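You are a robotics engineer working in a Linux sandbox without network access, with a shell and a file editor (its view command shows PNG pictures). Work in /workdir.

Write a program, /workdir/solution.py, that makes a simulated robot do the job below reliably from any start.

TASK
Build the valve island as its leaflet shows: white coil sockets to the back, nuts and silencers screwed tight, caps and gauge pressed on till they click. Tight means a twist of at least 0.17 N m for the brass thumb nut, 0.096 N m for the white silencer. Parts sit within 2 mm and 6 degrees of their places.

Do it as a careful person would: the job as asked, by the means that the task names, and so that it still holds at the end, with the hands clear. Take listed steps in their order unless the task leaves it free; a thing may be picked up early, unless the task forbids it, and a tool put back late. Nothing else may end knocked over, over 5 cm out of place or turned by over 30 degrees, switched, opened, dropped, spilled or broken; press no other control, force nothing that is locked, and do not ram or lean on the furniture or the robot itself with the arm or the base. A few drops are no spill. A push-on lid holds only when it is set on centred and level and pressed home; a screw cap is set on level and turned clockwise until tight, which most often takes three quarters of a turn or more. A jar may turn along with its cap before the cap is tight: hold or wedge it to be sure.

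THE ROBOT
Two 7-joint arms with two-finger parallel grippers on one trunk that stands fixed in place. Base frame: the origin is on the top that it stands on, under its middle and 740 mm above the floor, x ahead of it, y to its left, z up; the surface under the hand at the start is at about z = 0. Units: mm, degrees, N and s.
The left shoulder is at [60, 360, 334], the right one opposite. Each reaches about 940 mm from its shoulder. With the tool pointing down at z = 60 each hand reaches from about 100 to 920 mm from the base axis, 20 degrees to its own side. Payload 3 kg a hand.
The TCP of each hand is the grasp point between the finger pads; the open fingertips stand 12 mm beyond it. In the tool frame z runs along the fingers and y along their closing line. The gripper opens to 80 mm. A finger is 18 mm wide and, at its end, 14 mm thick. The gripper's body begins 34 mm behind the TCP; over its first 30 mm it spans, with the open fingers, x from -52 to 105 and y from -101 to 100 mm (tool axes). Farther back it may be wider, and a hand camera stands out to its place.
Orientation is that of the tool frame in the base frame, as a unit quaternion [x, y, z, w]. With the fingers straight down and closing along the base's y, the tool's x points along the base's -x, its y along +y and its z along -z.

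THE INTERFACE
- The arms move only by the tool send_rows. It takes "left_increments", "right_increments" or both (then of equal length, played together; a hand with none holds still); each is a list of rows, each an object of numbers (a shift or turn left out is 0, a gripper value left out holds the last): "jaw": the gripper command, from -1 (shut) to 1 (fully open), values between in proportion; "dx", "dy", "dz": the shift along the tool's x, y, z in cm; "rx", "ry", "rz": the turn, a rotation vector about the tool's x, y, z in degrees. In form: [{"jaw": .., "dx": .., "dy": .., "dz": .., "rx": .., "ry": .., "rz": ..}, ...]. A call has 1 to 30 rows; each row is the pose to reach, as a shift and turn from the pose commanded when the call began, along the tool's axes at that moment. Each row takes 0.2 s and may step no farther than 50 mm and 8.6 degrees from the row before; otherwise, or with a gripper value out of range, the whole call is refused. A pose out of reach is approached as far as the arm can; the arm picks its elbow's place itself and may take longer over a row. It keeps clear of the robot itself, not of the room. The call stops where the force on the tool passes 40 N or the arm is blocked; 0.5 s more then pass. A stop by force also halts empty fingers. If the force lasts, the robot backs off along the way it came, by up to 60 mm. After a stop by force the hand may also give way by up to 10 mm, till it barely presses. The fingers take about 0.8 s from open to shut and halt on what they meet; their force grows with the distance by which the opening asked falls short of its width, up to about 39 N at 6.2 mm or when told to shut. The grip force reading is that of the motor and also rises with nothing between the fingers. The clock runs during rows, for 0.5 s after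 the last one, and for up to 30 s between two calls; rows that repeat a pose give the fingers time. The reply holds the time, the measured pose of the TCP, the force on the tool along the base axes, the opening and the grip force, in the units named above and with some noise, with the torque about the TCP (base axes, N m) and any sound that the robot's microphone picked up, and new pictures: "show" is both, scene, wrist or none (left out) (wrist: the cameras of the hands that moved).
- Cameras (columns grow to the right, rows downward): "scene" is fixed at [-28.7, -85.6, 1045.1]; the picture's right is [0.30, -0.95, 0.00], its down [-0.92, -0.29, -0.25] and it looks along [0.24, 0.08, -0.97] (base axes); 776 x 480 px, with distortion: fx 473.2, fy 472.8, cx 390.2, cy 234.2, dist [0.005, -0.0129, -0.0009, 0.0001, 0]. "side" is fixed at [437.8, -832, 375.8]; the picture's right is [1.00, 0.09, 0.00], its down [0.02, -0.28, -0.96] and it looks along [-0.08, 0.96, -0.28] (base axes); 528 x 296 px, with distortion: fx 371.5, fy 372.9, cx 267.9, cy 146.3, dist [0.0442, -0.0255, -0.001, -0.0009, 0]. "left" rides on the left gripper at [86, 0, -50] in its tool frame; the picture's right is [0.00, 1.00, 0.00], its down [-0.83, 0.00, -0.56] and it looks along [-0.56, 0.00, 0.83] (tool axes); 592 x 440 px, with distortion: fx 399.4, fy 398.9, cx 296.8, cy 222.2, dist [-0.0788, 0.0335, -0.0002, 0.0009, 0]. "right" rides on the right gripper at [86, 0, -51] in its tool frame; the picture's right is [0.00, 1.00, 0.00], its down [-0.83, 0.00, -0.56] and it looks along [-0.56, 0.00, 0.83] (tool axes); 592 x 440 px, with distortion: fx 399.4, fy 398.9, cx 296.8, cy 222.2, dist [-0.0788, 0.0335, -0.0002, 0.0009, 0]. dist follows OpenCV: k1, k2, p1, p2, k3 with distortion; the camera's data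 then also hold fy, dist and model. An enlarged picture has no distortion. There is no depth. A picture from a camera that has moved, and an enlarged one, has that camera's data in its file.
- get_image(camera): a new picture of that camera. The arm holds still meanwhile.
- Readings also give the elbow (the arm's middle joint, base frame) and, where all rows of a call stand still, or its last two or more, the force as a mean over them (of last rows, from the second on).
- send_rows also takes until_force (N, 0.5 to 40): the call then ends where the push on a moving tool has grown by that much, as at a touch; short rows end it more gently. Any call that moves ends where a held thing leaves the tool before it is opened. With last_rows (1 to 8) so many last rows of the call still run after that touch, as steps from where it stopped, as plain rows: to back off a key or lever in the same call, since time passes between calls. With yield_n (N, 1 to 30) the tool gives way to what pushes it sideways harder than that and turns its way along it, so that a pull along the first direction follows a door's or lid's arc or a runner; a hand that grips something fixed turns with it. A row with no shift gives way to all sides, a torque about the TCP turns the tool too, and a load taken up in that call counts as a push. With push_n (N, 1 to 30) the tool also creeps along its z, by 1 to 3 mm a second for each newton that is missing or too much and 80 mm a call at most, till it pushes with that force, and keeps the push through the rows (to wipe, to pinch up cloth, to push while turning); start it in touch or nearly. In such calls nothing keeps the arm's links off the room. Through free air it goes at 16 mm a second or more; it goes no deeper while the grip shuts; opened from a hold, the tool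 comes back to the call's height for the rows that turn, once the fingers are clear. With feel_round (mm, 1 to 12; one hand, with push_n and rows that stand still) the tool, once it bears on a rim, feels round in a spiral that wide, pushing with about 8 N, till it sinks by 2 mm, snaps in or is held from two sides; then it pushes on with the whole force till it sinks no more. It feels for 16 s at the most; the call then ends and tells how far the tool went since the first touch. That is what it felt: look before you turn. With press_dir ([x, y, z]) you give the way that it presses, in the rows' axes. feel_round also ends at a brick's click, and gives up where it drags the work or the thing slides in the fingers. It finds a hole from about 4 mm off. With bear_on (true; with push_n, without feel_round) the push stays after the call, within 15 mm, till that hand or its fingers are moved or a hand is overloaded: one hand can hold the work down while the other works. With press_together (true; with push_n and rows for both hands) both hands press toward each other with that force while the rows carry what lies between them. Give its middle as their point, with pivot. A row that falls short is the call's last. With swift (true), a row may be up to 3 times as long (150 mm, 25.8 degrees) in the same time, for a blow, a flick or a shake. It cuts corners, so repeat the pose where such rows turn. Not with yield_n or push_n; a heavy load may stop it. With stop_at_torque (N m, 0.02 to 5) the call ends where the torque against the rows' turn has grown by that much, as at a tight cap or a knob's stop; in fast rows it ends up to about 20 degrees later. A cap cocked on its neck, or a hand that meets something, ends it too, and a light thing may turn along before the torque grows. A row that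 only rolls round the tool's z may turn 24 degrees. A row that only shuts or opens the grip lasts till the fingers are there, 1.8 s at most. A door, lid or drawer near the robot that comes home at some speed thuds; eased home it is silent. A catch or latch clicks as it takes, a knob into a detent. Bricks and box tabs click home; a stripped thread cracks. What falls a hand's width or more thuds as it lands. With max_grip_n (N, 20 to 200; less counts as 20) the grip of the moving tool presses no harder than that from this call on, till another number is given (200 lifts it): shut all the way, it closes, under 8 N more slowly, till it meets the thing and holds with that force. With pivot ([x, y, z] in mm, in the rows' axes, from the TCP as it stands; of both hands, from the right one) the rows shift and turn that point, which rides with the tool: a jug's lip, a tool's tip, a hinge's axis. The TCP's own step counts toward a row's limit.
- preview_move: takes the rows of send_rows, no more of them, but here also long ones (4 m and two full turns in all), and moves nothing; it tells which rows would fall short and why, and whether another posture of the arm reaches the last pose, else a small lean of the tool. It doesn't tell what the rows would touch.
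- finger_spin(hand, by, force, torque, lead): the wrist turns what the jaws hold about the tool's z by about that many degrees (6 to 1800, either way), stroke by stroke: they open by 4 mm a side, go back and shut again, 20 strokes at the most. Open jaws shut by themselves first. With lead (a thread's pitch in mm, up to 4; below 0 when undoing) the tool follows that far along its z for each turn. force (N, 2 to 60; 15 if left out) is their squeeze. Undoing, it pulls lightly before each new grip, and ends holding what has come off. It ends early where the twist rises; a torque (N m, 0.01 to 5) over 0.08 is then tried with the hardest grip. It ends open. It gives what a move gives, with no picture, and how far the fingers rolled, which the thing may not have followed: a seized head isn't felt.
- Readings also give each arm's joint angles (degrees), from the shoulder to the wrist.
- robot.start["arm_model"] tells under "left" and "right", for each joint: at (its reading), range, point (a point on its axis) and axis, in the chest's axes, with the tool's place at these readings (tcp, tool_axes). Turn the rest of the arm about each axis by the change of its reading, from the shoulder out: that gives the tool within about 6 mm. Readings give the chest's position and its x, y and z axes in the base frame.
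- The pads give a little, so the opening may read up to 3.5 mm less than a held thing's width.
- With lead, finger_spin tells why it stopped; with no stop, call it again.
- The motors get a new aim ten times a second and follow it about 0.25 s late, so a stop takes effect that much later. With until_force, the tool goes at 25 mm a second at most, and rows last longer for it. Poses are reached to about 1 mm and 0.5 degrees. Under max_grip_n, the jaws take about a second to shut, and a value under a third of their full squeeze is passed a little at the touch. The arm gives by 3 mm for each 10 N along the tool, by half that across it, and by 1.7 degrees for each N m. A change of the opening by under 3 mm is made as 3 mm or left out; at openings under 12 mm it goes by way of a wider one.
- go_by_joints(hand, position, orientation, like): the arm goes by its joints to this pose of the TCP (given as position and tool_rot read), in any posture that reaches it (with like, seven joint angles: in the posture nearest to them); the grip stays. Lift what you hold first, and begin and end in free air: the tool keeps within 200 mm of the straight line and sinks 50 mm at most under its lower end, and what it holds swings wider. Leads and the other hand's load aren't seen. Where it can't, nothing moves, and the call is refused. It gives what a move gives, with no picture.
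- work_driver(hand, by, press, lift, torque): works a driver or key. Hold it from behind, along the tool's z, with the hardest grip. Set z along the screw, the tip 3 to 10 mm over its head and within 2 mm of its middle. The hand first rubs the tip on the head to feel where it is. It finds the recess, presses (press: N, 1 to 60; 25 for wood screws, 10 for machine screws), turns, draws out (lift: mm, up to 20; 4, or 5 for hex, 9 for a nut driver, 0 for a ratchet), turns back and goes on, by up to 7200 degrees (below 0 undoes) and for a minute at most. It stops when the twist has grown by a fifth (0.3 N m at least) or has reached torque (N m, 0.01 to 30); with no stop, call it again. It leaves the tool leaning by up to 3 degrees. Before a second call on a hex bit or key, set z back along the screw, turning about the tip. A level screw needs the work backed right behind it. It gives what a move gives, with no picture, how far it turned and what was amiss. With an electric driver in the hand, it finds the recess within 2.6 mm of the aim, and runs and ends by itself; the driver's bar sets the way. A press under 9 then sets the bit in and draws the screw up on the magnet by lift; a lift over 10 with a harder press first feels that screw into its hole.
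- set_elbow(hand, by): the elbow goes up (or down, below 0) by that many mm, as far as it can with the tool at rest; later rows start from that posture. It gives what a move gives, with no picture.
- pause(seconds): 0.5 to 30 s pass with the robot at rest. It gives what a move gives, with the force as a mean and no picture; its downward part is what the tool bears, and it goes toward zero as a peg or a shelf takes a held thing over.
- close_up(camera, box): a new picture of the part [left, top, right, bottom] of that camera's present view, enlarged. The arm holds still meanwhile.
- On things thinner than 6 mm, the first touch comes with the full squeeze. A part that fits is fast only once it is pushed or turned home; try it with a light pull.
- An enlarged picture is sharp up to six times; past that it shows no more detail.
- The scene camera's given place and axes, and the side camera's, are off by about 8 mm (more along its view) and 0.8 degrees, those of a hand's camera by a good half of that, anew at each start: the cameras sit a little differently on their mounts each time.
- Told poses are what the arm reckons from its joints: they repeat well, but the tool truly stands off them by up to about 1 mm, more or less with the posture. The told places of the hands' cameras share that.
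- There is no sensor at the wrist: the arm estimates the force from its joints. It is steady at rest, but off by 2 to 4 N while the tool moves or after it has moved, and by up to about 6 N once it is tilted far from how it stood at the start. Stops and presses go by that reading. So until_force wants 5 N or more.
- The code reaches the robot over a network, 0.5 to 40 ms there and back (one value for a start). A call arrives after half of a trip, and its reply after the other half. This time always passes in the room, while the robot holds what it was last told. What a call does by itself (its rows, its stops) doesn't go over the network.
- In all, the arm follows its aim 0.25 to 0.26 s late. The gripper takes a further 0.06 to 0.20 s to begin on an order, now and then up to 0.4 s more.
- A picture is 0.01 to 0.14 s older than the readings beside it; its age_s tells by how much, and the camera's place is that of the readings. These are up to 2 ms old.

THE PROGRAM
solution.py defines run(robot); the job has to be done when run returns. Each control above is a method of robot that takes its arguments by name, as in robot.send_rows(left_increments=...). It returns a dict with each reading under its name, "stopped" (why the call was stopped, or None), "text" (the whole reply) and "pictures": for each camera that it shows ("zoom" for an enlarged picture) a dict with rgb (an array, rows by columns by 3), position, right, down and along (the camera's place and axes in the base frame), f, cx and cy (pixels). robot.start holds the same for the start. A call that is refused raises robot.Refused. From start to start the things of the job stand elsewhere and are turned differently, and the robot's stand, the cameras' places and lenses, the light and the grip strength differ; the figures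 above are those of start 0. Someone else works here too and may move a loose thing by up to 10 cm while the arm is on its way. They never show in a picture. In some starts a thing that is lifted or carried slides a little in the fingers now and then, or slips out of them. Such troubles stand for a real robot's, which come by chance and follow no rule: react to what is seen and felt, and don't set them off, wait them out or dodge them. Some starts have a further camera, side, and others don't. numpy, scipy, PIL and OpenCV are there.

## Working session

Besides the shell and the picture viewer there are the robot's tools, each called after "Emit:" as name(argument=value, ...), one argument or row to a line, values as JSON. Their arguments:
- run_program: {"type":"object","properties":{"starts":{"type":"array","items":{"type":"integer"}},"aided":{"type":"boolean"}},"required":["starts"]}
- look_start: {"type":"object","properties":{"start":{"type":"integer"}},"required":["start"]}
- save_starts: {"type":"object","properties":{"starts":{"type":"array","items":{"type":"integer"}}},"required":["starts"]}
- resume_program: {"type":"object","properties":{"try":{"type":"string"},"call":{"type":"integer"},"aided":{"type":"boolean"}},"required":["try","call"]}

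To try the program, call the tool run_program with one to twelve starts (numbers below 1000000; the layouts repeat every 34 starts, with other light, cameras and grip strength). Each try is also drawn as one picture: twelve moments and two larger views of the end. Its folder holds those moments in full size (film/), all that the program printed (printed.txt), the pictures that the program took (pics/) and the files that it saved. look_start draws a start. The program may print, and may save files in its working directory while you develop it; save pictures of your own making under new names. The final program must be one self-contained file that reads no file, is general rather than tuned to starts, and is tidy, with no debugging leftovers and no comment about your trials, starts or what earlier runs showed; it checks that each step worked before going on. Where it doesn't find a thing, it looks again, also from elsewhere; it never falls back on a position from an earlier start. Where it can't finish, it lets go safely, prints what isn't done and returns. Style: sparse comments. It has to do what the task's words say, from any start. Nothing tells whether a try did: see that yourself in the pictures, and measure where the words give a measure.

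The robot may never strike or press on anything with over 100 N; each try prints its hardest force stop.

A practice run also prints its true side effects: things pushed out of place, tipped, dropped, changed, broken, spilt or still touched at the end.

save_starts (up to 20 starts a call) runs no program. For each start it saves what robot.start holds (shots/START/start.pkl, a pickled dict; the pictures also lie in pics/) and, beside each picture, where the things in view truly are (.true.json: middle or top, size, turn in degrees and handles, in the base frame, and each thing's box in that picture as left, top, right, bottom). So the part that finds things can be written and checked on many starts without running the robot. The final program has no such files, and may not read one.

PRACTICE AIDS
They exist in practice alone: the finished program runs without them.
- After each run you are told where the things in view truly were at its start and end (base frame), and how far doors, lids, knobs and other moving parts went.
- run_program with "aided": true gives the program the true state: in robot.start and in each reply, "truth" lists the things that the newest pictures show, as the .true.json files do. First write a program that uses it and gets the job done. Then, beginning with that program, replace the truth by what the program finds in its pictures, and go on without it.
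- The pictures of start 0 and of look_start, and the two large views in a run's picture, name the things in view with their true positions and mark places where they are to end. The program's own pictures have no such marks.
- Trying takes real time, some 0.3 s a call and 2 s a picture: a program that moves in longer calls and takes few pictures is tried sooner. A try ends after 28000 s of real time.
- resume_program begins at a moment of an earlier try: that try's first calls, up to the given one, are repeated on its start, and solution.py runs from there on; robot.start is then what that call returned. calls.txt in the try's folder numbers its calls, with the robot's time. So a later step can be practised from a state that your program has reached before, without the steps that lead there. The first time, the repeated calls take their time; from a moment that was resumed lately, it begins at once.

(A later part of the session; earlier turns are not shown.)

```bash
cd /workdir && wc -l src/*.py dev/*.py && cat src/p0_head.py src/p1_kin.py
```

```text
   74 src/p0_head.py
  133 src/p1_kin.py
  121 src/p2_shapes.py
  101 src/p3_parts.py
  238 src/p4_vision.py
  184 src/p5_find.py
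   82 src/p6_rig.py
  160 src/p7_room.py
  166 src/p8_survey.py
   45 dev/ba0.py
   30 dev/ba1.py
   29 dev/ba2.py
   56 dev/base0.py
    5 dev/build.py
   28 dev/col.py
   37 dev/det0.py
   41 dev/dims.py
   26 dev/dims2.py
   26 dev/dims3.py
   15 dev/leaf.py
   30 dev/lib.py
   89 dev/mock.py
   32 dev/ortho.py
   23 dev/reach.py
   14 dev/sheet.py
    6 dev/t_survey.py
   20 dev/tone.py
    9 dev/tone2.py
 1820 total
"""Builds the valve island: seals, valves, bar, nuts, coils, caps, silencers, gauge."""
import copy

import cv2
import numpy as np
from scipy.optimize import least_squares
from scipy.spatial import ConvexHull, cKDTree
from scipy.spatial.transform import Rotation

cv2.setNumThreads(1)
HANDS = ("left", "right")
UP = np.array([0.0, 0.0, 1.0])


class Trouble(Exception):
    """A step did not work; the caller may try another way."""


# ---------------------------------------------------------------- poses

def pose(xyz=(0, 0, 0), rot=None):
    T = np.eye(4)
    T[:3, 3] = xyz
    if rot is not None:
        T[:3, :3] = rot
    return T


def shift(x=0.0, y=0.0, z=0.0):
    return pose((x, y, z))


def turn(axis, degrees):
    return pose(rot=Rotation.from_euler(axis, degrees, degrees=True).as_matrix())


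def twist(v):
    """Pose from a shift (mm) and a rotation vector (degrees)."""
    return pose(v[:3], Rotation.from_rotvec(np.radians(v[3:6])).as_matrix())


def untwist(T):
    return np.r_[T[:3, 3], np.degrees(Rotation.from_matrix(T[:3, :3]).as_rotvec())]


def inv(T):
    return pose(-T[:3, :3].T @ T[:3, 3], T[:3, :3].T)


def apply(T, points):
    return np.asarray(points, float) @ T[:3, :3].T + T[:3, 3]


def unit(v):
    return v / np.maximum(np.linalg.norm(v, axis=-1, keepdims=True), 1e-9)


def wrap(degrees, period=360.0):
    return (degrees + period / 2) % period - period / 2


def yaw_of(T):
    return np.degrees(np.arctan2(T[1, 0], T[0, 0]))


def tilt_of(T):
    return np.degrees(np.arccos(np.clip(T[2, 2], -1, 1)))


def other(hand):
    return "left" if hand == "right" else "right"


DOWN = turn("y", 180)


# ---------------------------------------------------------------- arm model

def axis_rotations(axis, degrees):
    a = np.radians(degrees)[..., None, None]
    K = np.cross(np.eye(3), axis)
    return np.eye(3) + np.sin(a) * K + (1 - np.cos(a)) * (K @ K)


def angle_about(axis, u, v):
    """The turn about axis that takes u towards v."""
    along = (u @ axis) * (v @ axis)
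    return np.degrees(np.arctan2(np.cross(u, v) @ axis, (u * v).sum(-1) - along))


def two_turns(a, b, u, v, branch):
    """Turns about a and b (at right angles) with Ra Rb u = v."""
    ca, cb = v @ a, u @ b
    rest = (u * u).sum(-1) - ca ** 2 - cb ** 2
    side = branch * np.sqrt(np.maximum(rest, 0))
    mid = ca[:, None] * a + cb[:, None] * b + side[:, None] * np.cross(a, b)
    return angle_about(a, mid, v), angle_about(b, u, mid), rest > 0


def ball_row(a, b, radius, count):
    return [[*p, radius] for p in np.linspace(a, b, count)]


# Balls round the hand, in tool axes: body, camera, bracket, back plate, fingers.
HAND_BALLS = np.array(ball_row((0, -72, -68), (0, 72, -68), 36, 7)
                      + [[88, 0, -52, 22], [58, 0, -82, 14], [-36, 0, -68, 24]]
                      + ball_row((0, -30, -12), (0, 30, -12), 22, 3), float)
# The camera mast with its bracket, in the base frame.
MAST_BALLS = np.array([[0, 0, 20, 52], [0, 0, 75, 40]] + ball_row((-95, 0, 118), (38, 0, 118), 32, 5)
                      + ball_row((0, 0, 160), (0, 0, 900), 26, 22) + [[-60, 0, 900, 130]], float)


class Arm:
    """Kinematics of one arm, and balls that enclose its links."""

    def __init__(self, model, chest):
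        self.limits = np.array(model["range"], float)
        self.axes = unit(np.array(model["axis"], float) @ chest[:3, :3].T)
        self.points = apply(chest, model["point"])
        self.tool = chest @ pose(model["tcp"], Rotation.from_matrix(np.array(model["tool_axes"]).T).as_matrix())
        # Restate the model with every joint at zero.
        links = self.links(-np.array(model["at"], float)[None])[0]
        self.axes = np.array([T[:3, :3] @ a for T, a in zip(links, self.axes)])
        self.points = np.array([apply(T, p) for T, p in zip(links, self.points)])
        self.tool = links[6] @ self.tool
        p, a = self.points, self.axes
        self.shoulder, self.wrist = p[1], p[5]
        fore = p[5] - unit(a[4]) * ((p[5] - p[3]) @ a[4])
        along = unit(p[5] - fore)
        on_tool = lambda *xyz: apply(self.tool, xyz)
        balls = [
            ball_row(p[1] - 190 * UP, p[1], 62, 4) + ball_row(p[1] - 65 * a[1], p[1] + 65 * a[1], 62, 2),
            ball_row(p[1] + 60 * UP, p[2] - 60 * UP, 60, 4),
            ball_row(p[3] - 50 * a[3], p[3] + 50 * a[3], 60, 3) + [[*p[2], 55]],
            ball_row(fore + 40 * along, fore + 170 * along, 58, 3),
            ball_row(fore + 220 * along - 40 * a[5], p[5] - 75 * a[5], 42, 4) + [[*p[5], 52]],
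            ball_row(on_tool(0, 0, -245), on_tool(0, 0, -195), 48, 2),
            ball_row(on_tool(0, 0, -165), on_tool(0, 0, -125), 46, 2) + [[*on_tool(0, -66, -128), 30],
                                                                        [*on_tool(0, 66, -128), 30]]
            + [[*on_tool(*b[:3]), b[3]] for b in HAND_BALLS]]
        self.link_of = np.array([i for i, row in enumerate(balls) for _ in row])
        balls = np.array([b for row in balls for b in row])
        self.centres, self.radii = balls[:, :3], balls[:, 3]
        foot = p[1] * (1, 1, 0)
        self.foot = np.array(ball_row(foot + (0, 0, 20), foot + (0, 0, 100), 72, 3)
                             + ball_row(foot + (-50, 0, 40), foot + (-95, 0, 30), 85, 2))

    def links(self, q):
        out, T = np.empty((len(q), 7, 4, 4)), np.eye(4)
        for i in range(7):
            step = np.tile(np.eye(4), (len(q), 1, 1))
            step[:, :3, :3] = axis_rotations(self.axes[i], q[:, i])
            step[:, :3, 3] = self.points[i] - step[:, :3, :3] @ self.points[i]
            out[:, i] = T = T @ step
        return out

    def tools(self, q):
        return self.links(np.atleast_2d(q))[:, 6] @ self.tool

    def balls(self, q):
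        T = self.links(np.atleast_2d(q))[:, self.link_of]
        return np.einsum("nbij,bj->nbi", T[..., :3, :3], self.centres) + T[..., :3, 3]

    def postures(self, T, step=4.0, margin=3.0):
        """All joint solutions for a tool pose, one family member per step of the last joint."""
        a, p = self.axes, self.points
        q7 = np.arange(self.limits[6, 0] + margin, self.limits[6, 1] - margin, step)
        R7 = axis_rotations(a[6], q7)
        whole = T @ inv(self.tool)
        seen = np.einsum("nij,j->ni", R7, apply(inv(whole), self.shoulder) - p[6]) + p[6] - self.wrist
        upper, lower = self.shoulder - p[3], self.wrist - p[3]
        lu, ll = np.linalg.norm(upper), np.linalg.norm(lower)
        cos = (lu ** 2 + ll ** 2 - (seen ** 2).sum(1)) / (2 * lu * ll)
        q4 = (angle_about(a[3], lower, upper) - np.degrees(np.arccos(np.clip(cos, -1, 1)))) % 360
        R4 = axis_rotations(a[3], q4)
        wanted = np.einsum("nji,j->ni", R4, upper) - lower
        found = []
        for wrist_branch in (1, -1):
            q5, q6, ok = two_turns(a[4], a[5], seen, wanted, wrist_branch)
            rest = R4 @ axis_rotations(a[4], q5) @ axis_rotations(a[5], q6) @ R7
            R123 = whole[:3, :3] @ rest.transpose(0, 2, 1)
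            for shoulder_branch in (1, -1):
                q1, q2, _ = two_turns(a[0], a[1], np.tile(a[2], (len(q7), 1)), R123 @ a[2], shoulder_branch)
                R3 = (axis_rotations(a[0], q1) @ axis_rotations(a[1], q2)).transpose(0, 2, 1) @ R123
                q3 = angle_about(a[2], a[1], R3 @ a[1])
                found.append(np.c_[q1, q2, q3, q4, q5, q6, q7][ok & (abs(cos) < 1)])
        q = np.vstack(found)
        return q[self.slack(q) > margin]

    def slack(self, q):
        return np.minimum(q - self.limits[:, 0], self.limits[:, 1] - q).min(-1)

    def own_gap(self, q, balls=None):
        """Least distance of the moving links to the arm's own foot and first links, and to the mast."""
        balls = self.balls(q) if balls is None else balls
        far, near = self.link_of >= 4, self.link_of <= 1
        gap = ball_gap(balls[:, far], self.radii[far], balls[:, near], self.radii[near])
        gap = np.minimum(gap, ball_gap(balls[:, far], self.radii[far], self.foot[:, :3], self.foot[:, 3]))
        hand, fore = np.arange(len(far)) >= len(far) - len(HAND_BALLS), (self.link_of == 3) | (self.link_of == 4)
        gap = np.minimum(gap, ball_gap(balls[:, hand], self.radii[hand], balls[:, fore], self.radii[fore]) + 10)
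        out = self.link_of >= 2
        return np.minimum(gap, ball_gap(balls[:, out], self.radii[out], MAST_BALLS[:, :3], MAST_BALLS[:, 3]))


def ball_gap(a, ra, b, rb):
    square = (a * a).sum(-1)[..., :, None] + (b * b).sum(-1)[..., None, :] - 2 * a @ np.swapaxes(b, -1, -2)
    return (np.sqrt(np.maximum(square, 0)) - ra[:, None] - rb).min((-1, -2))
```

```bash
cd /workdir && cat src/p2_shapes.py src/p3_parts.py
```

```text
# ---------------------------------------------------------------- shapes

def ring(diameter, count=24, start=0.0):
    a = np.radians(start + 360.0 * np.arange(count) / count)
    return diameter / 2 * np.c_[np.cos(a), np.sin(a)]


def oblong(width, depth, corner=0.0):
    signs = np.array([[1, 1], [-1, 1], [-1, -1], [1, -1]])
    half = np.array([width, depth]) / 2 - corner
    if not corner:
        return signs * half
    return np.vstack([s * (half + ring(2 * corner, 12)[:4]) for s in signs])


class Solid:
    """A convex piece: outlines stacked at their heights."""

    def __init__(self, layers, colour=None, at=(0, 0)):
        self.corners = np.vstack([np.c_[outline + at, np.full(len(outline), z)] for outline, z in layers])
        self.colour = colour
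        self.hull = ConvexHull(self.corners)
        self.planes = np.unique(self.hull.equations.round(5), axis=0)

    def edges(self, spacing):
        """Rows of point, step to the next point, and the normals of the two faces that meet there."""
        rows, normals = [], self.hull.equations[:, :3]
        for i, neighbours in enumerate(self.hull.neighbors):
            for k, j in enumerate(neighbours):
                if j > i and normals[i] @ normals[j] < 0.9995:
                    a, b = self.corners[np.delete(self.hull.simplices[i], k)]
                    n = max(1, round(np.linalg.norm(b - a) / spacing))
                    rows += [[a + (b - a) * (m + 0.5) / n, (b - a) / n, normals[i], normals[j]] for m in range(n)]
        return rows

    def skin(self, spacing):
        """Rows of point and normal, spread evenly over the faces."""
        a, b, c = self.corners[self.hull.simplices].transpose(1, 0, 2)
        area = np.cumsum(np.linalg.norm(np.cross(b - a, c - a), axis=1) / 2)
        n = np.arange(int(area[-1] / spacing ** 2) + 8) + 0.5
        face = np.searchsorted(area, n / len(n) * area[-1])
        r, s = np.sqrt(n * 0.7548777 % 1)[:, None], (n * 0.5698403 % 1)[:, None]
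        return np.stack([a[face] * (1 - r) + b[face] * r * (1 - s) + c[face] * r * s,
                         self.hull.equations[face, :3]], 1)


def prism(outline, low, high, colour=None, at=(0, 0)):
    return Solid([(outline, low), (outline, high)], colour, at)


def rod(diameter, low, high, colour=None, at=(0, 0), foot=0.0, tip=0.0):
    """A cylinder, with its ends bevelled by foot and tip."""
    layers = [(ring(diameter - 2 * foot), low), (ring(diameter), low + foot),
              (ring(diameter), high - tip), (ring(diameter - 2 * tip), high)]
    return Solid(layers, colour, at)


def hole(diameter, z, at=(0, 0), facing=1):
    """Edge rows of a dark round mark on a level face."""
    rim = np.c_[ring(diameter, 16), np.zeros(16)]
    return [[p + (*at, z), np.cross(UP, p) * np.pi / 8, facing * UP, facing * UP] for p in rim]


class Shape:
    """A thing made of solids and marks, with points along its edges and on its faces."""

    def __init__(self, solids, holes=(), spacing=2.0):
        self.solids = solids
        groups = [(s.edges(spacing), s.colour) for s in solids] + [(h, "hole") for h in holes]
        edges = np.array([row for rows, _ in groups for row in rows])
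        tones = np.array([TONES.index(colour) for rows, colour in groups for _ in rows])
        keep = self.depth(edges[:, 0] + 0.3 * unit(edges[:, 2] + edges[:, 3])) > 0
        self.edges, self.edge_tones = edges[keep], tones[keep]
        bend = (self.edges[:, 2] * self.edges[:, 3]).sum(1)
        self.sharp = (bend < 0.5) | (self.edge_tones == TONES.index("hole"))
        skins = [s.skin(1.5 * spacing) for s in solids]
        skin = np.vstack(skins)
        tones = np.concatenate([np.full(len(k), TONES.index(s.colour)) for k, s in zip(skins, solids)])
        keep = self.depth(skin[:, 0] + 0.3 * skin[:, 1]) > 0
        for rows in holes:
            rim = np.array(rows)[:, 0]
            keep &= np.linalg.norm(skin[:, 0] - rim.mean(0), axis=1) > np.linalg.norm(rim[0] - rim.mean(0)) + 0.5
        self.skin, self.skin_tones = skin[keep], tones[keep]
        self.corners = np.vstack([s.corners for s in solids])
        self.middle = (self.corners.min(0) + self.corners.max(0)) / 2
        self.radius = np.linalg.norm(self.corners - self.middle, axis=1).max()
        points = np.vstack([self.corners, self.edges[:, 0], self.skin[:, 0]])
        self.cloud = points[np.unique(np.floor(points / 3), axis=0, return_index=True)[1]]

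    def depth(self, points):
        """About the distance of each point from the shape; below zero inside."""
        return np.min([(points @ s.planes[:, :3].T + s.planes[:, 3]).max(-1) for s in self.solids], 0)

    def hides(self, points, eye):
        """Whether the shape lies between each point and the eye."""
        hidden = np.zeros(len(points), bool)
        way = unit(eye - points)
        off = self.middle - points
        near = np.flatnonzero((off * off).sum(1) - np.maximum((off * way).sum(1), 0) ** 2 < self.radius ** 2)
        for s in self.solids if len(near) else ():
            here = points[near] @ s.planes[:, :3].T + s.planes[:, 3] + 0.15
            there = s.planes[:, :3] @ eye + s.planes[:, 3]
            t = here / np.where(abs(here - there) < 1e-9, 1e-9, here - there)
            enter = np.where(here > there, t, 0).max(1).clip(0)
            leave = np.where(here < there, t, 1).min(1).clip(None, 1)
            hidden[near] |= enter < leave
        return hidden


class Balls:
    """Part of the robot, as far as it blocks the view."""

    def __init__(self, centres, radii):
        self.centres, self.radii = centres, radii

    def hides(self, points, eye):
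        way, off = unit(points - eye), self.centres - eye
        along = way @ off.T
        return ((along > 0) & ((off * off).sum(1) - along ** 2 < self.radii ** 2)).any(1)


# ---------------------------------------------------------------- the kit

TONES = [None, "hole", "black", "white", "orange", "red", "green", "blue", "brass", "yellow"]

# The island's frame has x to the right, y to the back and its origin on the manifold's top.
STATIONS = (-51.0, -17.0, 17.0, 51.0)
STUDS = ((-88.0, -15.0), (88.0, -15.0))
EXHAUSTS = ((128.0, -23.0), (128.0, 23.0))
GAUGE_PORT = (-128.0, 0.0)
PORTS = [(u, v) for u in STATIONS for v in (-9.0, 0.0, 9.0)]
DECK, STEM_BACK = 28.0, 13.0


def through(diameter, height, at=(0, 0)):
    return [hole(diameter, height, at), hole(diameter, 0, at, -1)]


def valve(colour):
    return Shape([prism(oblong(22, 52), 0, 32, colour), rod(9, 32, 69, at=(0, STEM_BACK), tip=1.5)])


SHAPES = {
    "manifold": Shape([prism(oblong(300, 80, 1.5), -DECK, 0)]
                      + [rod(4, 0, 12, at=(u, v), tip=1.2) for u in STATIONS for v in (-19, 19)]
                      + [rod(6, 0, 55.5, at=p, tip=1) for p in STUDS],
                      [hole(6, 0, p) for p in PORTS] + [hole(10.4, 0, p) for p in EXHAUSTS]
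                      + [hole(8.4, 0, GAUGE_PORT)], 4.0),
    "holder": Shape([prism(oblong(171, 40, 1.5), 0, 15)], [hole(9.6, 15, (x, 0)) for x in (-60.3, 0, 60.3)], 4.0),
    "fittings": Shape([prism(oblong(134, 13), -22, -6, at=(0, -46))]
                      + [prism(oblong(20, 116), -DECK, -21, at=(u, 0)) for u in (-110, 110)], (), 3.0),
    "rack": Shape([prism(oblong(208, 126), 0, 5, at=(0, 27)), prism(oblong(186, 30), 5, 13)], (), 4.0),
    "leaflet": Shape([Solid([(oblong(420, 195) + (0, 97.5), 0), (oblong(420, 4) + (0, 150.5), 257)])], (), 8.0),
    "stranger": Shape([rod(44, 0, 28)], (), 3.0),
    "finger": Shape([prism(oblong(18, 16), -8, 11, at=(0, 7)),
                     Solid([(oblong(18, 16) + (0, 7), -8), (oblong(22, 29) + (0, 14), -34)])]),
    "seal": Shape([prism(oblong(22, 52, 2), 0, 5, "orange")],
                  [h for v in (-19, -9, 0, 9, 19) for h in through(4.8 if abs(v) > 9 else 5.7, 5, (0, v))]),
    "blue valve": valve("blue"),
    "red valve": valve("red"),
    "green valve": valve("green"),
    "block": Shape([prism(oblong(22, 52), 0, 32, "black")], [hole(4.8, 0, (0, v), -1) for v in (-19, 19)]),
    "bar": Shape([prism(oblong(198, 16, 2), 0, 8)], through(7, 8, (-88, 0)) + through(7, 8, (88, 0)), 3.0),
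    "nut": Shape([rod(14, 0, 5, "brass"), rod(24.5, 5, 15, "brass")], through(6.2, 15)),
    "coil": Shape([prism(oblong(22, 24, 2), 0, 28, "black"), prism(oblong(16, 9, 1), 7, 23, "white", (0, 16.5))],
                  through(9.6, 28)),
    "cap": Shape([rod(18, 0, 14, "yellow", tip=1.5)], [hole(9, 0, facing=-1)]),
    "silencer": Shape([rod(10, -8, 0, "brass", foot=1.5), prism(ring(20.8, 6), 0, 7, "brass"),
                       rod(18, 7, 32, "white", tip=1.5)]),
    "gauge": Shape([rod(8, 0, 17, "brass"), rod(40, 17, 36, "black", foot=1, tip=1),
                    rod(35.5, 36, 36.4, "white")]),
}

FLIP = turn("y", 180)
SIDES = [turn("y", 90), turn("y", -90)]
ENDS = [turn("x", 90), turn("x", -90)]
ROUND = 1


class Kind:
    """What the parts of one name have in common: how many there are, the tones and patch sizes that give
    them away, the turn about their axis after which they are the same, and the ways they can have fallen."""

    def __init__(self, count, patches, period, fallen):
        self.count, self.patches, self.period, self.fallen = count, patches, period, fallen


KINDS = {
    "seal": Kind(4, {"orange": 26}, 180, []),
    "bar": Kind(1, {}, 180, []),
    "blue valve": Kind(1, {"blue": 30}, 360, SIDES + ENDS),
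    "red valve": Kind(1, {"red": 30}, 360, SIDES + ENDS),
    "green valve": Kind(1, {"green": 30}, 360, SIDES + ENDS),
    "silencer": Kind(2, {"brass": 10, "white": 18}, ROUND, [turn("y", 90) @ turn("z", 30), FLIP]),
    "cap": Kind(3, {"yellow": 18}, ROUND, [FLIP, turn("y", 90)]),
    "nut": Kind(2, {"brass": 24}, ROUND, [FLIP, turn("y", 90)]),
    "gauge": Kind(1, {"white": 34, "black": 30}, ROUND, [FLIP, turn("y", 90), turn("y", 45)]),
    "coil": Kind(3, {"black": 20}, 360, [FLIP] + SIDES + ENDS[:1]),
    "block": Kind(1, {"black": 28}, 180, [FLIP, SIDES[0], ENDS[0]]),
}


class Thing:
    def __init__(self, name, T, score=1.0):
        self.name, self.T, self.score = name, T, score
        self.shape = SHAPES[name]
        self.fitted = False

    @property
    def centre(self):
        return apply(self.T, self.shape.middle)


def posed(things):
    return [(t.shape, t.T) for t in things]


def resting(shape, T, level):
    """T, raised or lowered until the shape just touches that level."""
    return shift(z=level - apply(T, shape.corners)[:, 2].min()) @ T
```

```bash
cd /workdir && cat src/p4_vision.py src/p5_find.py
```

```text
# ---------------------------------------------------------------- pictures

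# Hue (degrees), its tolerance and the least saturation of each paint, in log colour.
PAINTS = {"orange": (62, 11, 0.5), "red": (35, 16, 0.42), "green": (172, 30, 0.27), "blue": (240, 25, 0.38),
          "brass": (74, 16, 0.42), "yellow": (82, 11, 0.7)}
CHROMA = np.array([[0.7071, -0.7071, 0], [0.4082, 0.4082, -0.8165]], np.float32)


class Camera:
    """What has been learnt about one camera: its true mount and the colour that it gives the mat."""

    def __init__(self):
        self.fix = np.eye(4)
        self.mat = np.log([86.0, 94.0, 95.0])


class View:
    def __init__(self, picture, camera, screens=()):
        self.camera, self.screens = camera, list(screens)
        self.rgb = picture["rgb"]
        self.height, self.width = self.rgb.shape[:2]
        axes = np.array([picture["right"], picture["down"], picture["along"]]).T
        self.told = pose(picture["position"], Rotation.from_matrix(axes).as_matrix())
        self.focal = np.array([picture["f"], picture.get("fy", picture["f"])])
        self.centre = np.array([picture["cx"], picture["cy"]])
        self.dist = np.array(picture.get("dist", np.zeros(5)), float)
        self.cache = {}

    @property
    def frame(self):
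        return self.told @ self.camera.fix

    @property
    def eye(self):
        return self.frame[:3, 3]

    def project(self, points, frame=None):
        p = apply(inv(self.frame if frame is None else frame), points)
        xy = np.clip(p[..., :2] / np.maximum(p[..., 2:], 1.0), -2, 2)
        x, y = xy[..., 0], xy[..., 1]
        k1, k2, p1, p2, _ = self.dist
        r2 = x * x + y * y
        g = 1 + k1 * r2 + k2 * r2 * r2
        xy = np.stack([x * g + 2 * p1 * x * y + p2 * (r2 + 2 * x * x),
                       y * g + 2 * p2 * x * y + p1 * (r2 + 2 * y * y)], -1)
        return xy * self.focal + self.centre

    def on_level(self, pixels, z):
        """Where the rays of these pixels meet the height z."""
        xy = (np.asarray(pixels, float).reshape(-1, 1, 2) - self.centre) / self.focal
        xy = cv2.undistortPoints(xy, np.eye(3), self.dist)[:, 0]
        rays = np.c_[xy, np.ones(len(xy))] @ self.frame[:3, :3].T
        return self.eye + rays * ((z - self.eye[2]) / np.minimum(rays[:, 2], -1e-3))[:, None]

    def inside(self, uv, border=2):
        return ((uv > border) & (uv < (self.width - 1 - border, self.height - 1 - border))).all(-1)

    def hidden(self, points, things=()):
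        out = np.zeros(len(points), bool)
        for shape, T in [*things, *self.screens]:
            back = inv(T)
            out |= shape.hides(apply(back, points), apply(back, self.eye))
        return out

    def sample(self, image, uv):
        flat = np.asarray(uv, np.float32).reshape(len(uv), -1, 2)
        out = cv2.remap(image, flat, None, cv2.INTER_LINEAR, borderMode=cv2.BORDER_REPLICATE)
        return out.reshape(uv.shape[:-1] + image.shape[2:])

    @property
    def smooth(self):
        if "smooth" not in self.cache:
            self.cache["smooth"] = cv2.GaussianBlur(self.rgb.astype(np.float32), (0, 0), 0.7)
        return self.cache["smooth"]

    @property
    def colours(self):
        """Log colour, with the mat's brightness at zero and the camera's cast taken out."""
        return np.log(self.smooth + 8) - (self.camera.mat + (0.1, 0.0, -0.02)).astype(np.float32)

    @property
    def tones(self):
        """One plane for each tone: 1 where the pixel may have it."""
        if "tones" not in self.cache:
            colours = self.colours
            chroma, light = colours @ CHROMA.T, colours.mean(2)
            hue = np.degrees(np.arctan2(chroma[..., 1], chroma[..., 0]))
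            strength = np.linalg.norm(chroma, axis=2)
            planes = {None: light < -99, "hole": light < -99, "black": (light < -0.12) & (strength < 0.24),
                      "white": (light > -0.05) & (strength < 0.3) & (chroma[..., 1] > -0.05)}
            for name, (middle, spread, least) in PAINTS.items():
                planes[name] = (abs(wrap(hue - middle)) < spread) & (strength > least)
            self.cache["tones"] = np.stack([planes[t] for t in TONES]).astype(np.uint8)
        return self.cache["tones"]

    def has_tone(self, uv, tones):
        x, y = np.clip(np.rint(uv), 0, (self.width - 1, self.height - 1)).astype(int).T
        return self.tones[tones, y, x].T > 0


class Outline:
    """The edges of a posed shape that a view shows, and the contrast across each of them."""

    def __init__(self, view, shape, T, others=(), reach=4.0, step=0.5):
        self.step = step
        e = shape.edges
        front = np.einsum("nki,ni->nk", e[:, 2:], unit(apply(inv(T), view.eye) - e[:, 0]))
        rim = (front[:, 0] > 0) != (front[:, 1] > 0)
        pick = np.flatnonzero(rim | (shape.sharp & (front.min(1) > 0.12)))
        points = apply(T, e[pick, 0])
        uv = view.project(points)
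        keep = view.inside(uv, 3)
        keep[keep] = ~view.hidden(points[keep], [(shape, T), *others])
        self.share = keep.mean() if len(keep) else 0.0
        pick, self.points, self.uv = pick[keep], points[keep], uv[keep]
        self.own, self.rim, self.tones = e[pick, 0], rim[pick], shape.edge_tones[pick]
        self.count = len(pick)
        if not self.count:
            return
        along = view.project(self.points + e[pick, 1] @ T[:3, :3].T) - self.uv
        length = np.linalg.norm(along, axis=1)
        self.weight = np.minimum(length, 6.0) / 3
        along = unit(along)
        self.normal = along[:, ::-1] * (1, -1)
        slope = np.stack([view.project(self.points + 0.1 * a) - self.uv for a in np.eye(3)], 2) * 10
        pull = np.einsum("nk,nki->ni", self.normal, slope)
        marks = self.tones == TONES.index("hole")
        out = np.where(marks[:, None], np.cross(e[pick, 1], UP), e[pick, 2] + e[pick, 3]) @ T[:3, :3].T
        sign = np.where((pull * out).sum(1) < 0, -1.0, 1.0)[:, None]
        self.normal, self.pull = self.normal * sign, pull * sign
        n = int(reach / self.step) + 2
        offsets = np.arange(-n, n + 1) * self.step
        line = self.uv[:, None] + offsets[:, None] * self.normal[:, None]
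        aside = (along * np.minimum(length / 3, 2.0)[:, None])[:, None]
        colour = sum(view.sample(view.smooth, line + k * aside) for k in (-1, 0, 1)) / 3
        change = colour[:, 2:] - colour[:, :-2]
        grey = change.mean(2)
        self.offsets = offsets[1:-1]
        self.slope = np.sqrt(grey ** 2 + 4 * ((change - grey[..., None]) ** 2).mean(2))
        self.contrast = self.slope / (colour[:, 1:-1].mean(2) + 15)
        painted = self.rim & (self.tones >= TONES.index("orange"))
        inner = view.has_tone(line[:, 1:-1] - 2 * self.normal[:, None], self.tones)
        outer = view.has_tone(line[:, 1:-1] + 2.5 * self.normal[:, None], self.tones)
        trust = np.where(painted[:, None], np.where(inner, np.where(outer, 0.5, 1.0), 0.25), 1.0)
        darker = self.rim & (self.tones == TONES.index("black"))
        trust = np.where(darker[:, None] & (grey < 0), 0.4, trust)
        self.merit = trust * self.contrast / (self.contrast + 0.03)

    def peaks(self, spread):
        """For each edge point the offset of the likeliest edge in the picture, and its merit."""
        s = self.slope
        top = (s[:, 1:-1] >= s[:, :-2]) & (s[:, 1:-1] > s[:, 2:])
        merit = self.merit[:, 1:-1] * top
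        k = np.argmax(merit ** 2 * np.exp(-0.5 * (self.offsets[1:-1] / spread) ** 2), 1)
        rows = np.arange(self.count)
        a, b, c = s[rows, k], s[rows, k + 1], s[rows, k + 2]
        between = np.clip(0.5 * (a - c) / np.minimum(a - 2 * b + c, -1e-6), -0.5, 0.5)
        return self.offsets[k + 1] + between * self.step, merit[rows, k]

    def best_slide(self, slides):
        """The one of these shifts that puts the outline on the strongest edges, and their merit."""
        k = np.rint((slides @ self.pull.T - self.offsets[0]) / self.step).astype(int)
        merit = self.merit[np.arange(self.count), np.clip(k, 0, len(self.offsets) - 1)]
        total = merit @ self.weight / self.weight.sum()
        return slides[np.argmax(total)], total.max()

    def agreement(self):
        if self.count < 8:
            return 0.0
        offset, merit = self.peaks(1.5)
        near = np.exp(-0.5 * (offset / 1.0) ** 2) * np.minimum(merit / 0.6, 1)
        weight = self.weight * np.where(self.rim, 1.0, 0.6)
        return float(near @ weight / weight.sum())


ON_TABLE = (30, 30, 0.01, 0.01, 0.01, 30)


def fit(views, shape, T, others=(), free=ON_TABLE, axes=np.eye(3), spreads=(4, 3, 2, 1.5, 1, 1)):
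    """Moves T until the shape's edges lie on the pictures' edges; free is how far each of the
    three shifts and three turns about the given axes may plausibly go."""
    centre, moved = apply(T, shape.middle), np.zeros(6)
    basis, start = pose(centre, axes), T
    stiffness = np.diag(1 / np.array(free, float) ** 2)
    for spread in spreads:
        rows, misses, weights = [], [], []
        for view in views:
            o = Outline(view, shape, T, others, 2 * spread)
            if o.count >= 6:
                offset, merit = o.peaks(spread)
                arm = o.points - apply(T, shape.middle)
                rows.append(np.c_[o.pull @ axes, np.radians(np.cross(arm, o.pull)) @ axes])
                misses.append(offset)
                weights.append(o.weight * merit ** 2)
        if not rows:
            break
        J, miss, weight = np.vstack(rows), np.concatenate(misses), np.concatenate(weights)
        step = np.zeros(6)
        for _ in range(4):
            w = weight / (1 + ((miss - J @ step) / (0.5 * spread)) ** 2) ** 2
            step = np.linalg.solve(J.T @ (J * w[:, None]) + stiffness, J.T @ (w * miss) - stiffness @ moved)
        moved += step
        T = basis @ twist(moved) @ inv(basis) @ start
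    return T


def tone_fill(view, shape, T, others=()):
    """How much of what should be seen of the shape has the right tone, each tone counting alike."""
    points = apply(T, shape.skin[:, 0])
    facing = (shape.skin[:, 1] @ T[:3, :3].T * unit(view.eye - points)).sum(1)
    uv = view.project(points)
    keep = (facing > 0.2) & (shape.skin_tones > 0) & view.inside(uv)
    if others is not None:
        keep[keep] = ~view.hidden(points[keep], [(shape, T), *others])
    if not keep.any():
        return 1.0
    tones, area = shape.skin_tones[keep], facing[keep]
    total = np.bincount(tones, area)
    right = np.bincount(tones, area * view.has_tone(uv[keep], tones))
    weight = np.minimum(total / total.sum(), 0.2)
    return float((right / np.maximum(total, 1e-6)) @ weight / weight.sum())


def rate(views, shape, T, others=()):
    """From 0 to 1, how well the pictures bear out the shape at T."""
    total, weights, most = 0.0, 1e-6, 0.0
    for view in views:
        o = Outline(view, shape, T, others, 3.0)
        if o.count >= 12:
            painted = o.rim & (o.tones >= TONES.index("orange"))
            spill = view.has_tone(o.uv[painted] + 4 * o.normal[painted], o.tones[painted]).sum() / (o.rim.sum() + 1)
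            weight = o.weight.sum() * o.share
            total += weight * o.agreement() * (0.2 + 0.8 * tone_fill(view, shape, T, others)) * (1 - spill)
            weights += weight
            most = max(most, o.share)
    return total / weights * min(1.0, most / 0.4)


# ---------------------------------------------------------------- finding things

def plan_view(view, frame, xs, ys):
    """The picture as seen square-on in the frame's xy plane, rows along ys, and where it is valid."""
    x, y = np.meshgrid(xs, ys)
    uv = view.project(apply(frame, np.stack([x, y, 0 * x], -1)))
    return view.sample(view.smooth, uv), view.inside(uv)


def spot_manifold(view):
    """The island's frame from the twelve port dots in one picture, and how well they match."""
    xs, ys = np.arange(-650.0, 350.0), np.arange(130.0, 480.0)
    base = shift(z=DECK) @ turn("z", -90)
    flat, valid = plan_view(view, base, xs, ys)
    grey = np.log(flat.mean(2) + 8)
    dark = cv2.morphologyEx(grey, cv2.MORPH_BLACKHAT, cv2.getStructuringElement(cv2.MORPH_ELLIPSE, (13, 13)))
    dark = (dark * valid).astype(np.float32)
    best = (0.0, None)
    for angle in np.arange(-21.0, 22.0, 3.0):
        pattern = np.zeros((91, 151), np.float32)
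        for x, y, _ in apply(turn("z", angle), np.c_[PORTS, np.zeros(12)]):
            cv2.circle(pattern, (round(16 * (75 + x)), round(16 * (45 + y))), 44, 1.0, -1, shift=4)
        pattern = cv2.GaussianBlur(pattern, (0, 0), 1.3)
        match = cv2.matchTemplate(dark, pattern, cv2.TM_CCOEFF_NORMED)
        match *= cv2.matchTemplate(dark, pattern / pattern.sum(), cv2.TM_CCORR) > 0.08
        _, score, _, (col, row) = cv2.minMaxLoc(match)
        if score > best[0]:
            best = (score, base @ shift(xs[col + 75], ys[row + 45]) @ turn("z", angle))
    return best


def patches(view, tone, size, z):
    """Pixels in the middle of patches of that tone and about that size, the clearest first."""
    key = (tone, size)
    if key not in view.cache:
        plane = view.tones[TONES.index(tone)].astype(np.float32)
        colours = view.colours
        if tone == "black":
            feature = plane * (np.clip(-colours.mean(2), 0, 1) + np.clip(4 * (colours @ (1, 0, -1) + 0.1), 0, 0.5))
        elif tone == "white":
            feature = np.clip(colours.mean(2), -0.5, 1)
        else:
            feature = plane
        reach = (view.eye[2] - z) / max(-view.frame[2, 2], 0.5)
        sigma = 0.3 * size * view.focal[0] / reach
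        near, wide = (cv2.GaussianBlur(np.float32(feature), (0, 0), s) for s in (sigma, 2 * sigma))
        peak = near - (1.0 if tone == "white" else 0.5) * wide
        top = (peak == cv2.dilate(peak, np.ones((int(3 * sigma) | 1,) * 2))) & (peak > 0.13)
        rows, cols = np.nonzero(top & (cv2.blur(plane, (int(2 * sigma) | 1,) * 2) > 0.35))
        view.cache[key] = np.c_[cols, rows][np.argsort(-peak[rows, cols])]
    return view.cache[key]


def attitudes(name, fallen):
    """The orientations to try for a part."""
    kind = KINDS[name]
    rests = [np.eye(4)] + (kind.fallen if fallen else [])
    if name == "silencer":
        rests = kind.fallen if fallen else kind.fallen[:1]
    out = []
    for rest in rests:
        standing = abs(rest[2, 2]) > 0.99
        span = kind.period if standing or name == "block" else 360
        out += [turn("z", yaw) @ rest for yaw in range(0, span, 15)]
    return out


def match_patch(views, view, pixel, name, tone, level, others, fallen):
    """The best pose for a part that lies on that level and shows its tone at that pixel."""
    shape = SHAPES[name]
    steps = np.arange(-9.0, 9.1, 1.0)
    slides = np.array([(x, y, 0) for x in steps for y in steps if x * x + y * y < 90])
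    guesses = []
    for R in attitudes(name, fallen):
        T = resting(shape, R, level)
        T = shift(*(view.on_level(pixel, level + 15)[0] - apply(T, shape.middle))[:2]) @ T
        facing = np.maximum(shape.skin[:, 1] @ T[:3, :3].T @ unit(view.eye - T[:3, 3]), 0)
        weight = facing * (shape.skin_tones == TONES.index(tone))
        if weight.sum() > 1:
            middle = apply(T, weight @ shape.skin[:, 0] / weight.sum())
            T = shift(*(view.on_level(pixel, middle[2])[0] - middle)[:2]) @ T
            scale = view.focal[0] / np.linalg.norm(view.eye - middle)
            o = Outline(view, shape, T, others, 10 * scale, max(0.5, scale / 2))
            if o.count >= 12:
                slide, merit = o.best_slide(slides)
                T = shift(*slide) @ T
                guesses.append((merit * (0.2 + 0.8 * tone_fill(view, shape, T, None)), scale, T))
    guesses.sort(key=lambda g: -g[0])
    best = None
    for merit, scale, T in guesses[:6 if fallen else 4]:
        if merit < max(0.25, 0.75 * guesses[0][0]):
            break
        seeing = [v for v in views if v.inside(v.project(T[:3, 3]), -20)]
        T = fit([view], shape, T, others, spreads=np.maximum(scale, 1) * np.array([3, 2, 1.2]))
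        T = fit(seeing, shape, T, others, spreads=(2.5, 1.5, 1))
        score = rate(seeing, shape, T, others)
        if best is None or score > best.score:
            best = Thing(name, T, score)
    return best


def overlap(a, b):
    """Whether two things would take up the same room."""
    if np.linalg.norm(a.centre - b.centre) > a.shape.radius + b.shape.radius:
        return False
    return b.shape.depth(apply(inv(b.T) @ a.T, a.shape.cloud)).min() < -3


def candidates(views, name, known, level, near=None, radius=1e4, fallen=False):
    """Places where a part of that name may lie on that level, the best first."""
    others, seeds = posed(known), []
    height = level + SHAPES[name].middle[2]
    for view in views:
        for tone, size in KINDS[name].patches.items():
            pixels = patches(view, tone, size, height)
            if len(pixels):
                points = view.on_level(pixels, height)
                keep = view.inside(pixels, 5) & ~view.hidden(points, others) & on_bench(points)
                if near is not None:
                    keep &= np.linalg.norm((points - near)[:, :2], axis=1) < radius
                seeds += [(np.linalg.norm(p - view.eye), p, view, px, tone)
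                          for p, px in zip(points[keep], pixels[keep])]
    seeds.sort(key=lambda s: s[0])
    found, tried = [], []
    for _, point, view, pixel, tone in seeds:
        if any(t.score > 0.6 and np.linalg.norm(t.centre - point) < 18 for t in found) \
                or sum(np.linalg.norm(p - point) < 12 for p in tried) >= 2:
            continue
        tried.append(point)
        thing = match_patch(views, view, pixel, name, tone, level, others, fallen)
        if thing and thing.score > 0.2 and not any(overlap(thing, t) for t in known):
            found.append(thing)
    return sorted(found, key=lambda t: -t.score)


def on_bench(points):
    return (points[:, 0] > -110) & (points[:, 0] < 720) & (abs(points[:, 1]) < 1000)


def find_drilled(views, name, known, level):
    """A grey bar or block on that level, by the two dark holes farthest apart in its top."""
    shape, others, best = SHAPES[name], posed(known), None
    top, span = level + shape.corners[:, 2].max(), {"bar": 176.0, "holder": 120.6}[name]
    for view in views:
        light = view.colours.mean(2)
        size = int(14 * view.focal[0] / (view.eye[2] - top)) | 1
        dark = cv2.morphologyEx(light, cv2.MORPH_BLACKHAT, cv2.getStructuringElement(cv2.MORPH_ELLIPSE, (size, size)))
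        dark = cv2.GaussianBlur(dark, (0, 0), size / 8)
        rows, cols = np.nonzero((dark == cv2.dilate(dark, np.ones((size, size)))) & (dark > 0.17))
        if len(rows) < 2:
            continue
        dots = view.on_level(np.c_[cols, rows], top)
        dots = dots[~view.hidden(dots, others) & on_bench(dots)]
        for i, j in zip(*np.nonzero(np.triu(abs(np.linalg.norm(dots[:, None] - dots, axis=2) - span) < 5))):
            way = dots[j] - dots[i]
            T = shift(*(dots[i] + way / 2)[:2], level) @ turn("z", np.degrees(np.arctan2(way[1], way[0])))
            between = view.project(dots[i] + np.r_[0.1:0.35:6j, 0.65:0.9:6j][:, None] * way)
            if view.has_tone(between, TONES.index("white")).mean() < 0.7 or rate([view], shape, T, others) < 0.2:
                continue
            T = fit(views, shape, fit([view], shape, T, others, spreads=(2, 1)), others, spreads=(3, 2, 1))
            score = rate(views, shape, T, others)
            if best is None or score > best.score:
                best = Thing(name, T, score)
    return best if best and best.score > 0.45 else None


def find_leaflet(views, island, lefts):
    """A leaflet standing behind the island, with its left end somewhere in that range."""
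    rim = np.array([(u, 5, 9) for u in np.linspace(-200, 200, 17)]
                   + [(u, 0.5 * r, 0.866 * r) for u in (-203, 203) for r in (30, 60, 90, 120)])
    mat = np.array([(u, -6, 0) for u in np.linspace(-200, 200, 17)]
                   + [(u, v, 0) for u in (-217, 217) for v in (0, 5, 10, 15)])
    guesses = np.array([island @ shift(u + 210, v, -DECK) @ turn("z", yaw) for u in np.arange(*lefts, 6.0)
                        for v in range(120, 280, 5) for yaw in (-6, -4, -2, 0, 2, 4, 6)])
    points = np.einsum("nij,pj->npi", guesses[:, :3, :3], np.vstack([rim, mat])) + guesses[:, None, :3, 3]
    total = np.zeros(len(guesses))
    for view in views:
        uv = view.project(points)
        light, seen = np.clip(view.sample(view.colours.mean(2), uv), 0, 0.6), view.inside(uv)
        total += ((light[:, :len(rim)] - light[:, len(rim):]) * seen[:, :len(rim)] * seen[:, len(rim):]).sum(1)
    T = fit(views, SHAPES["leaflet"], guesses[np.argmax(total)], spreads=(3, 2, 1))
    return Thing("leaflet", T, total.max())
```

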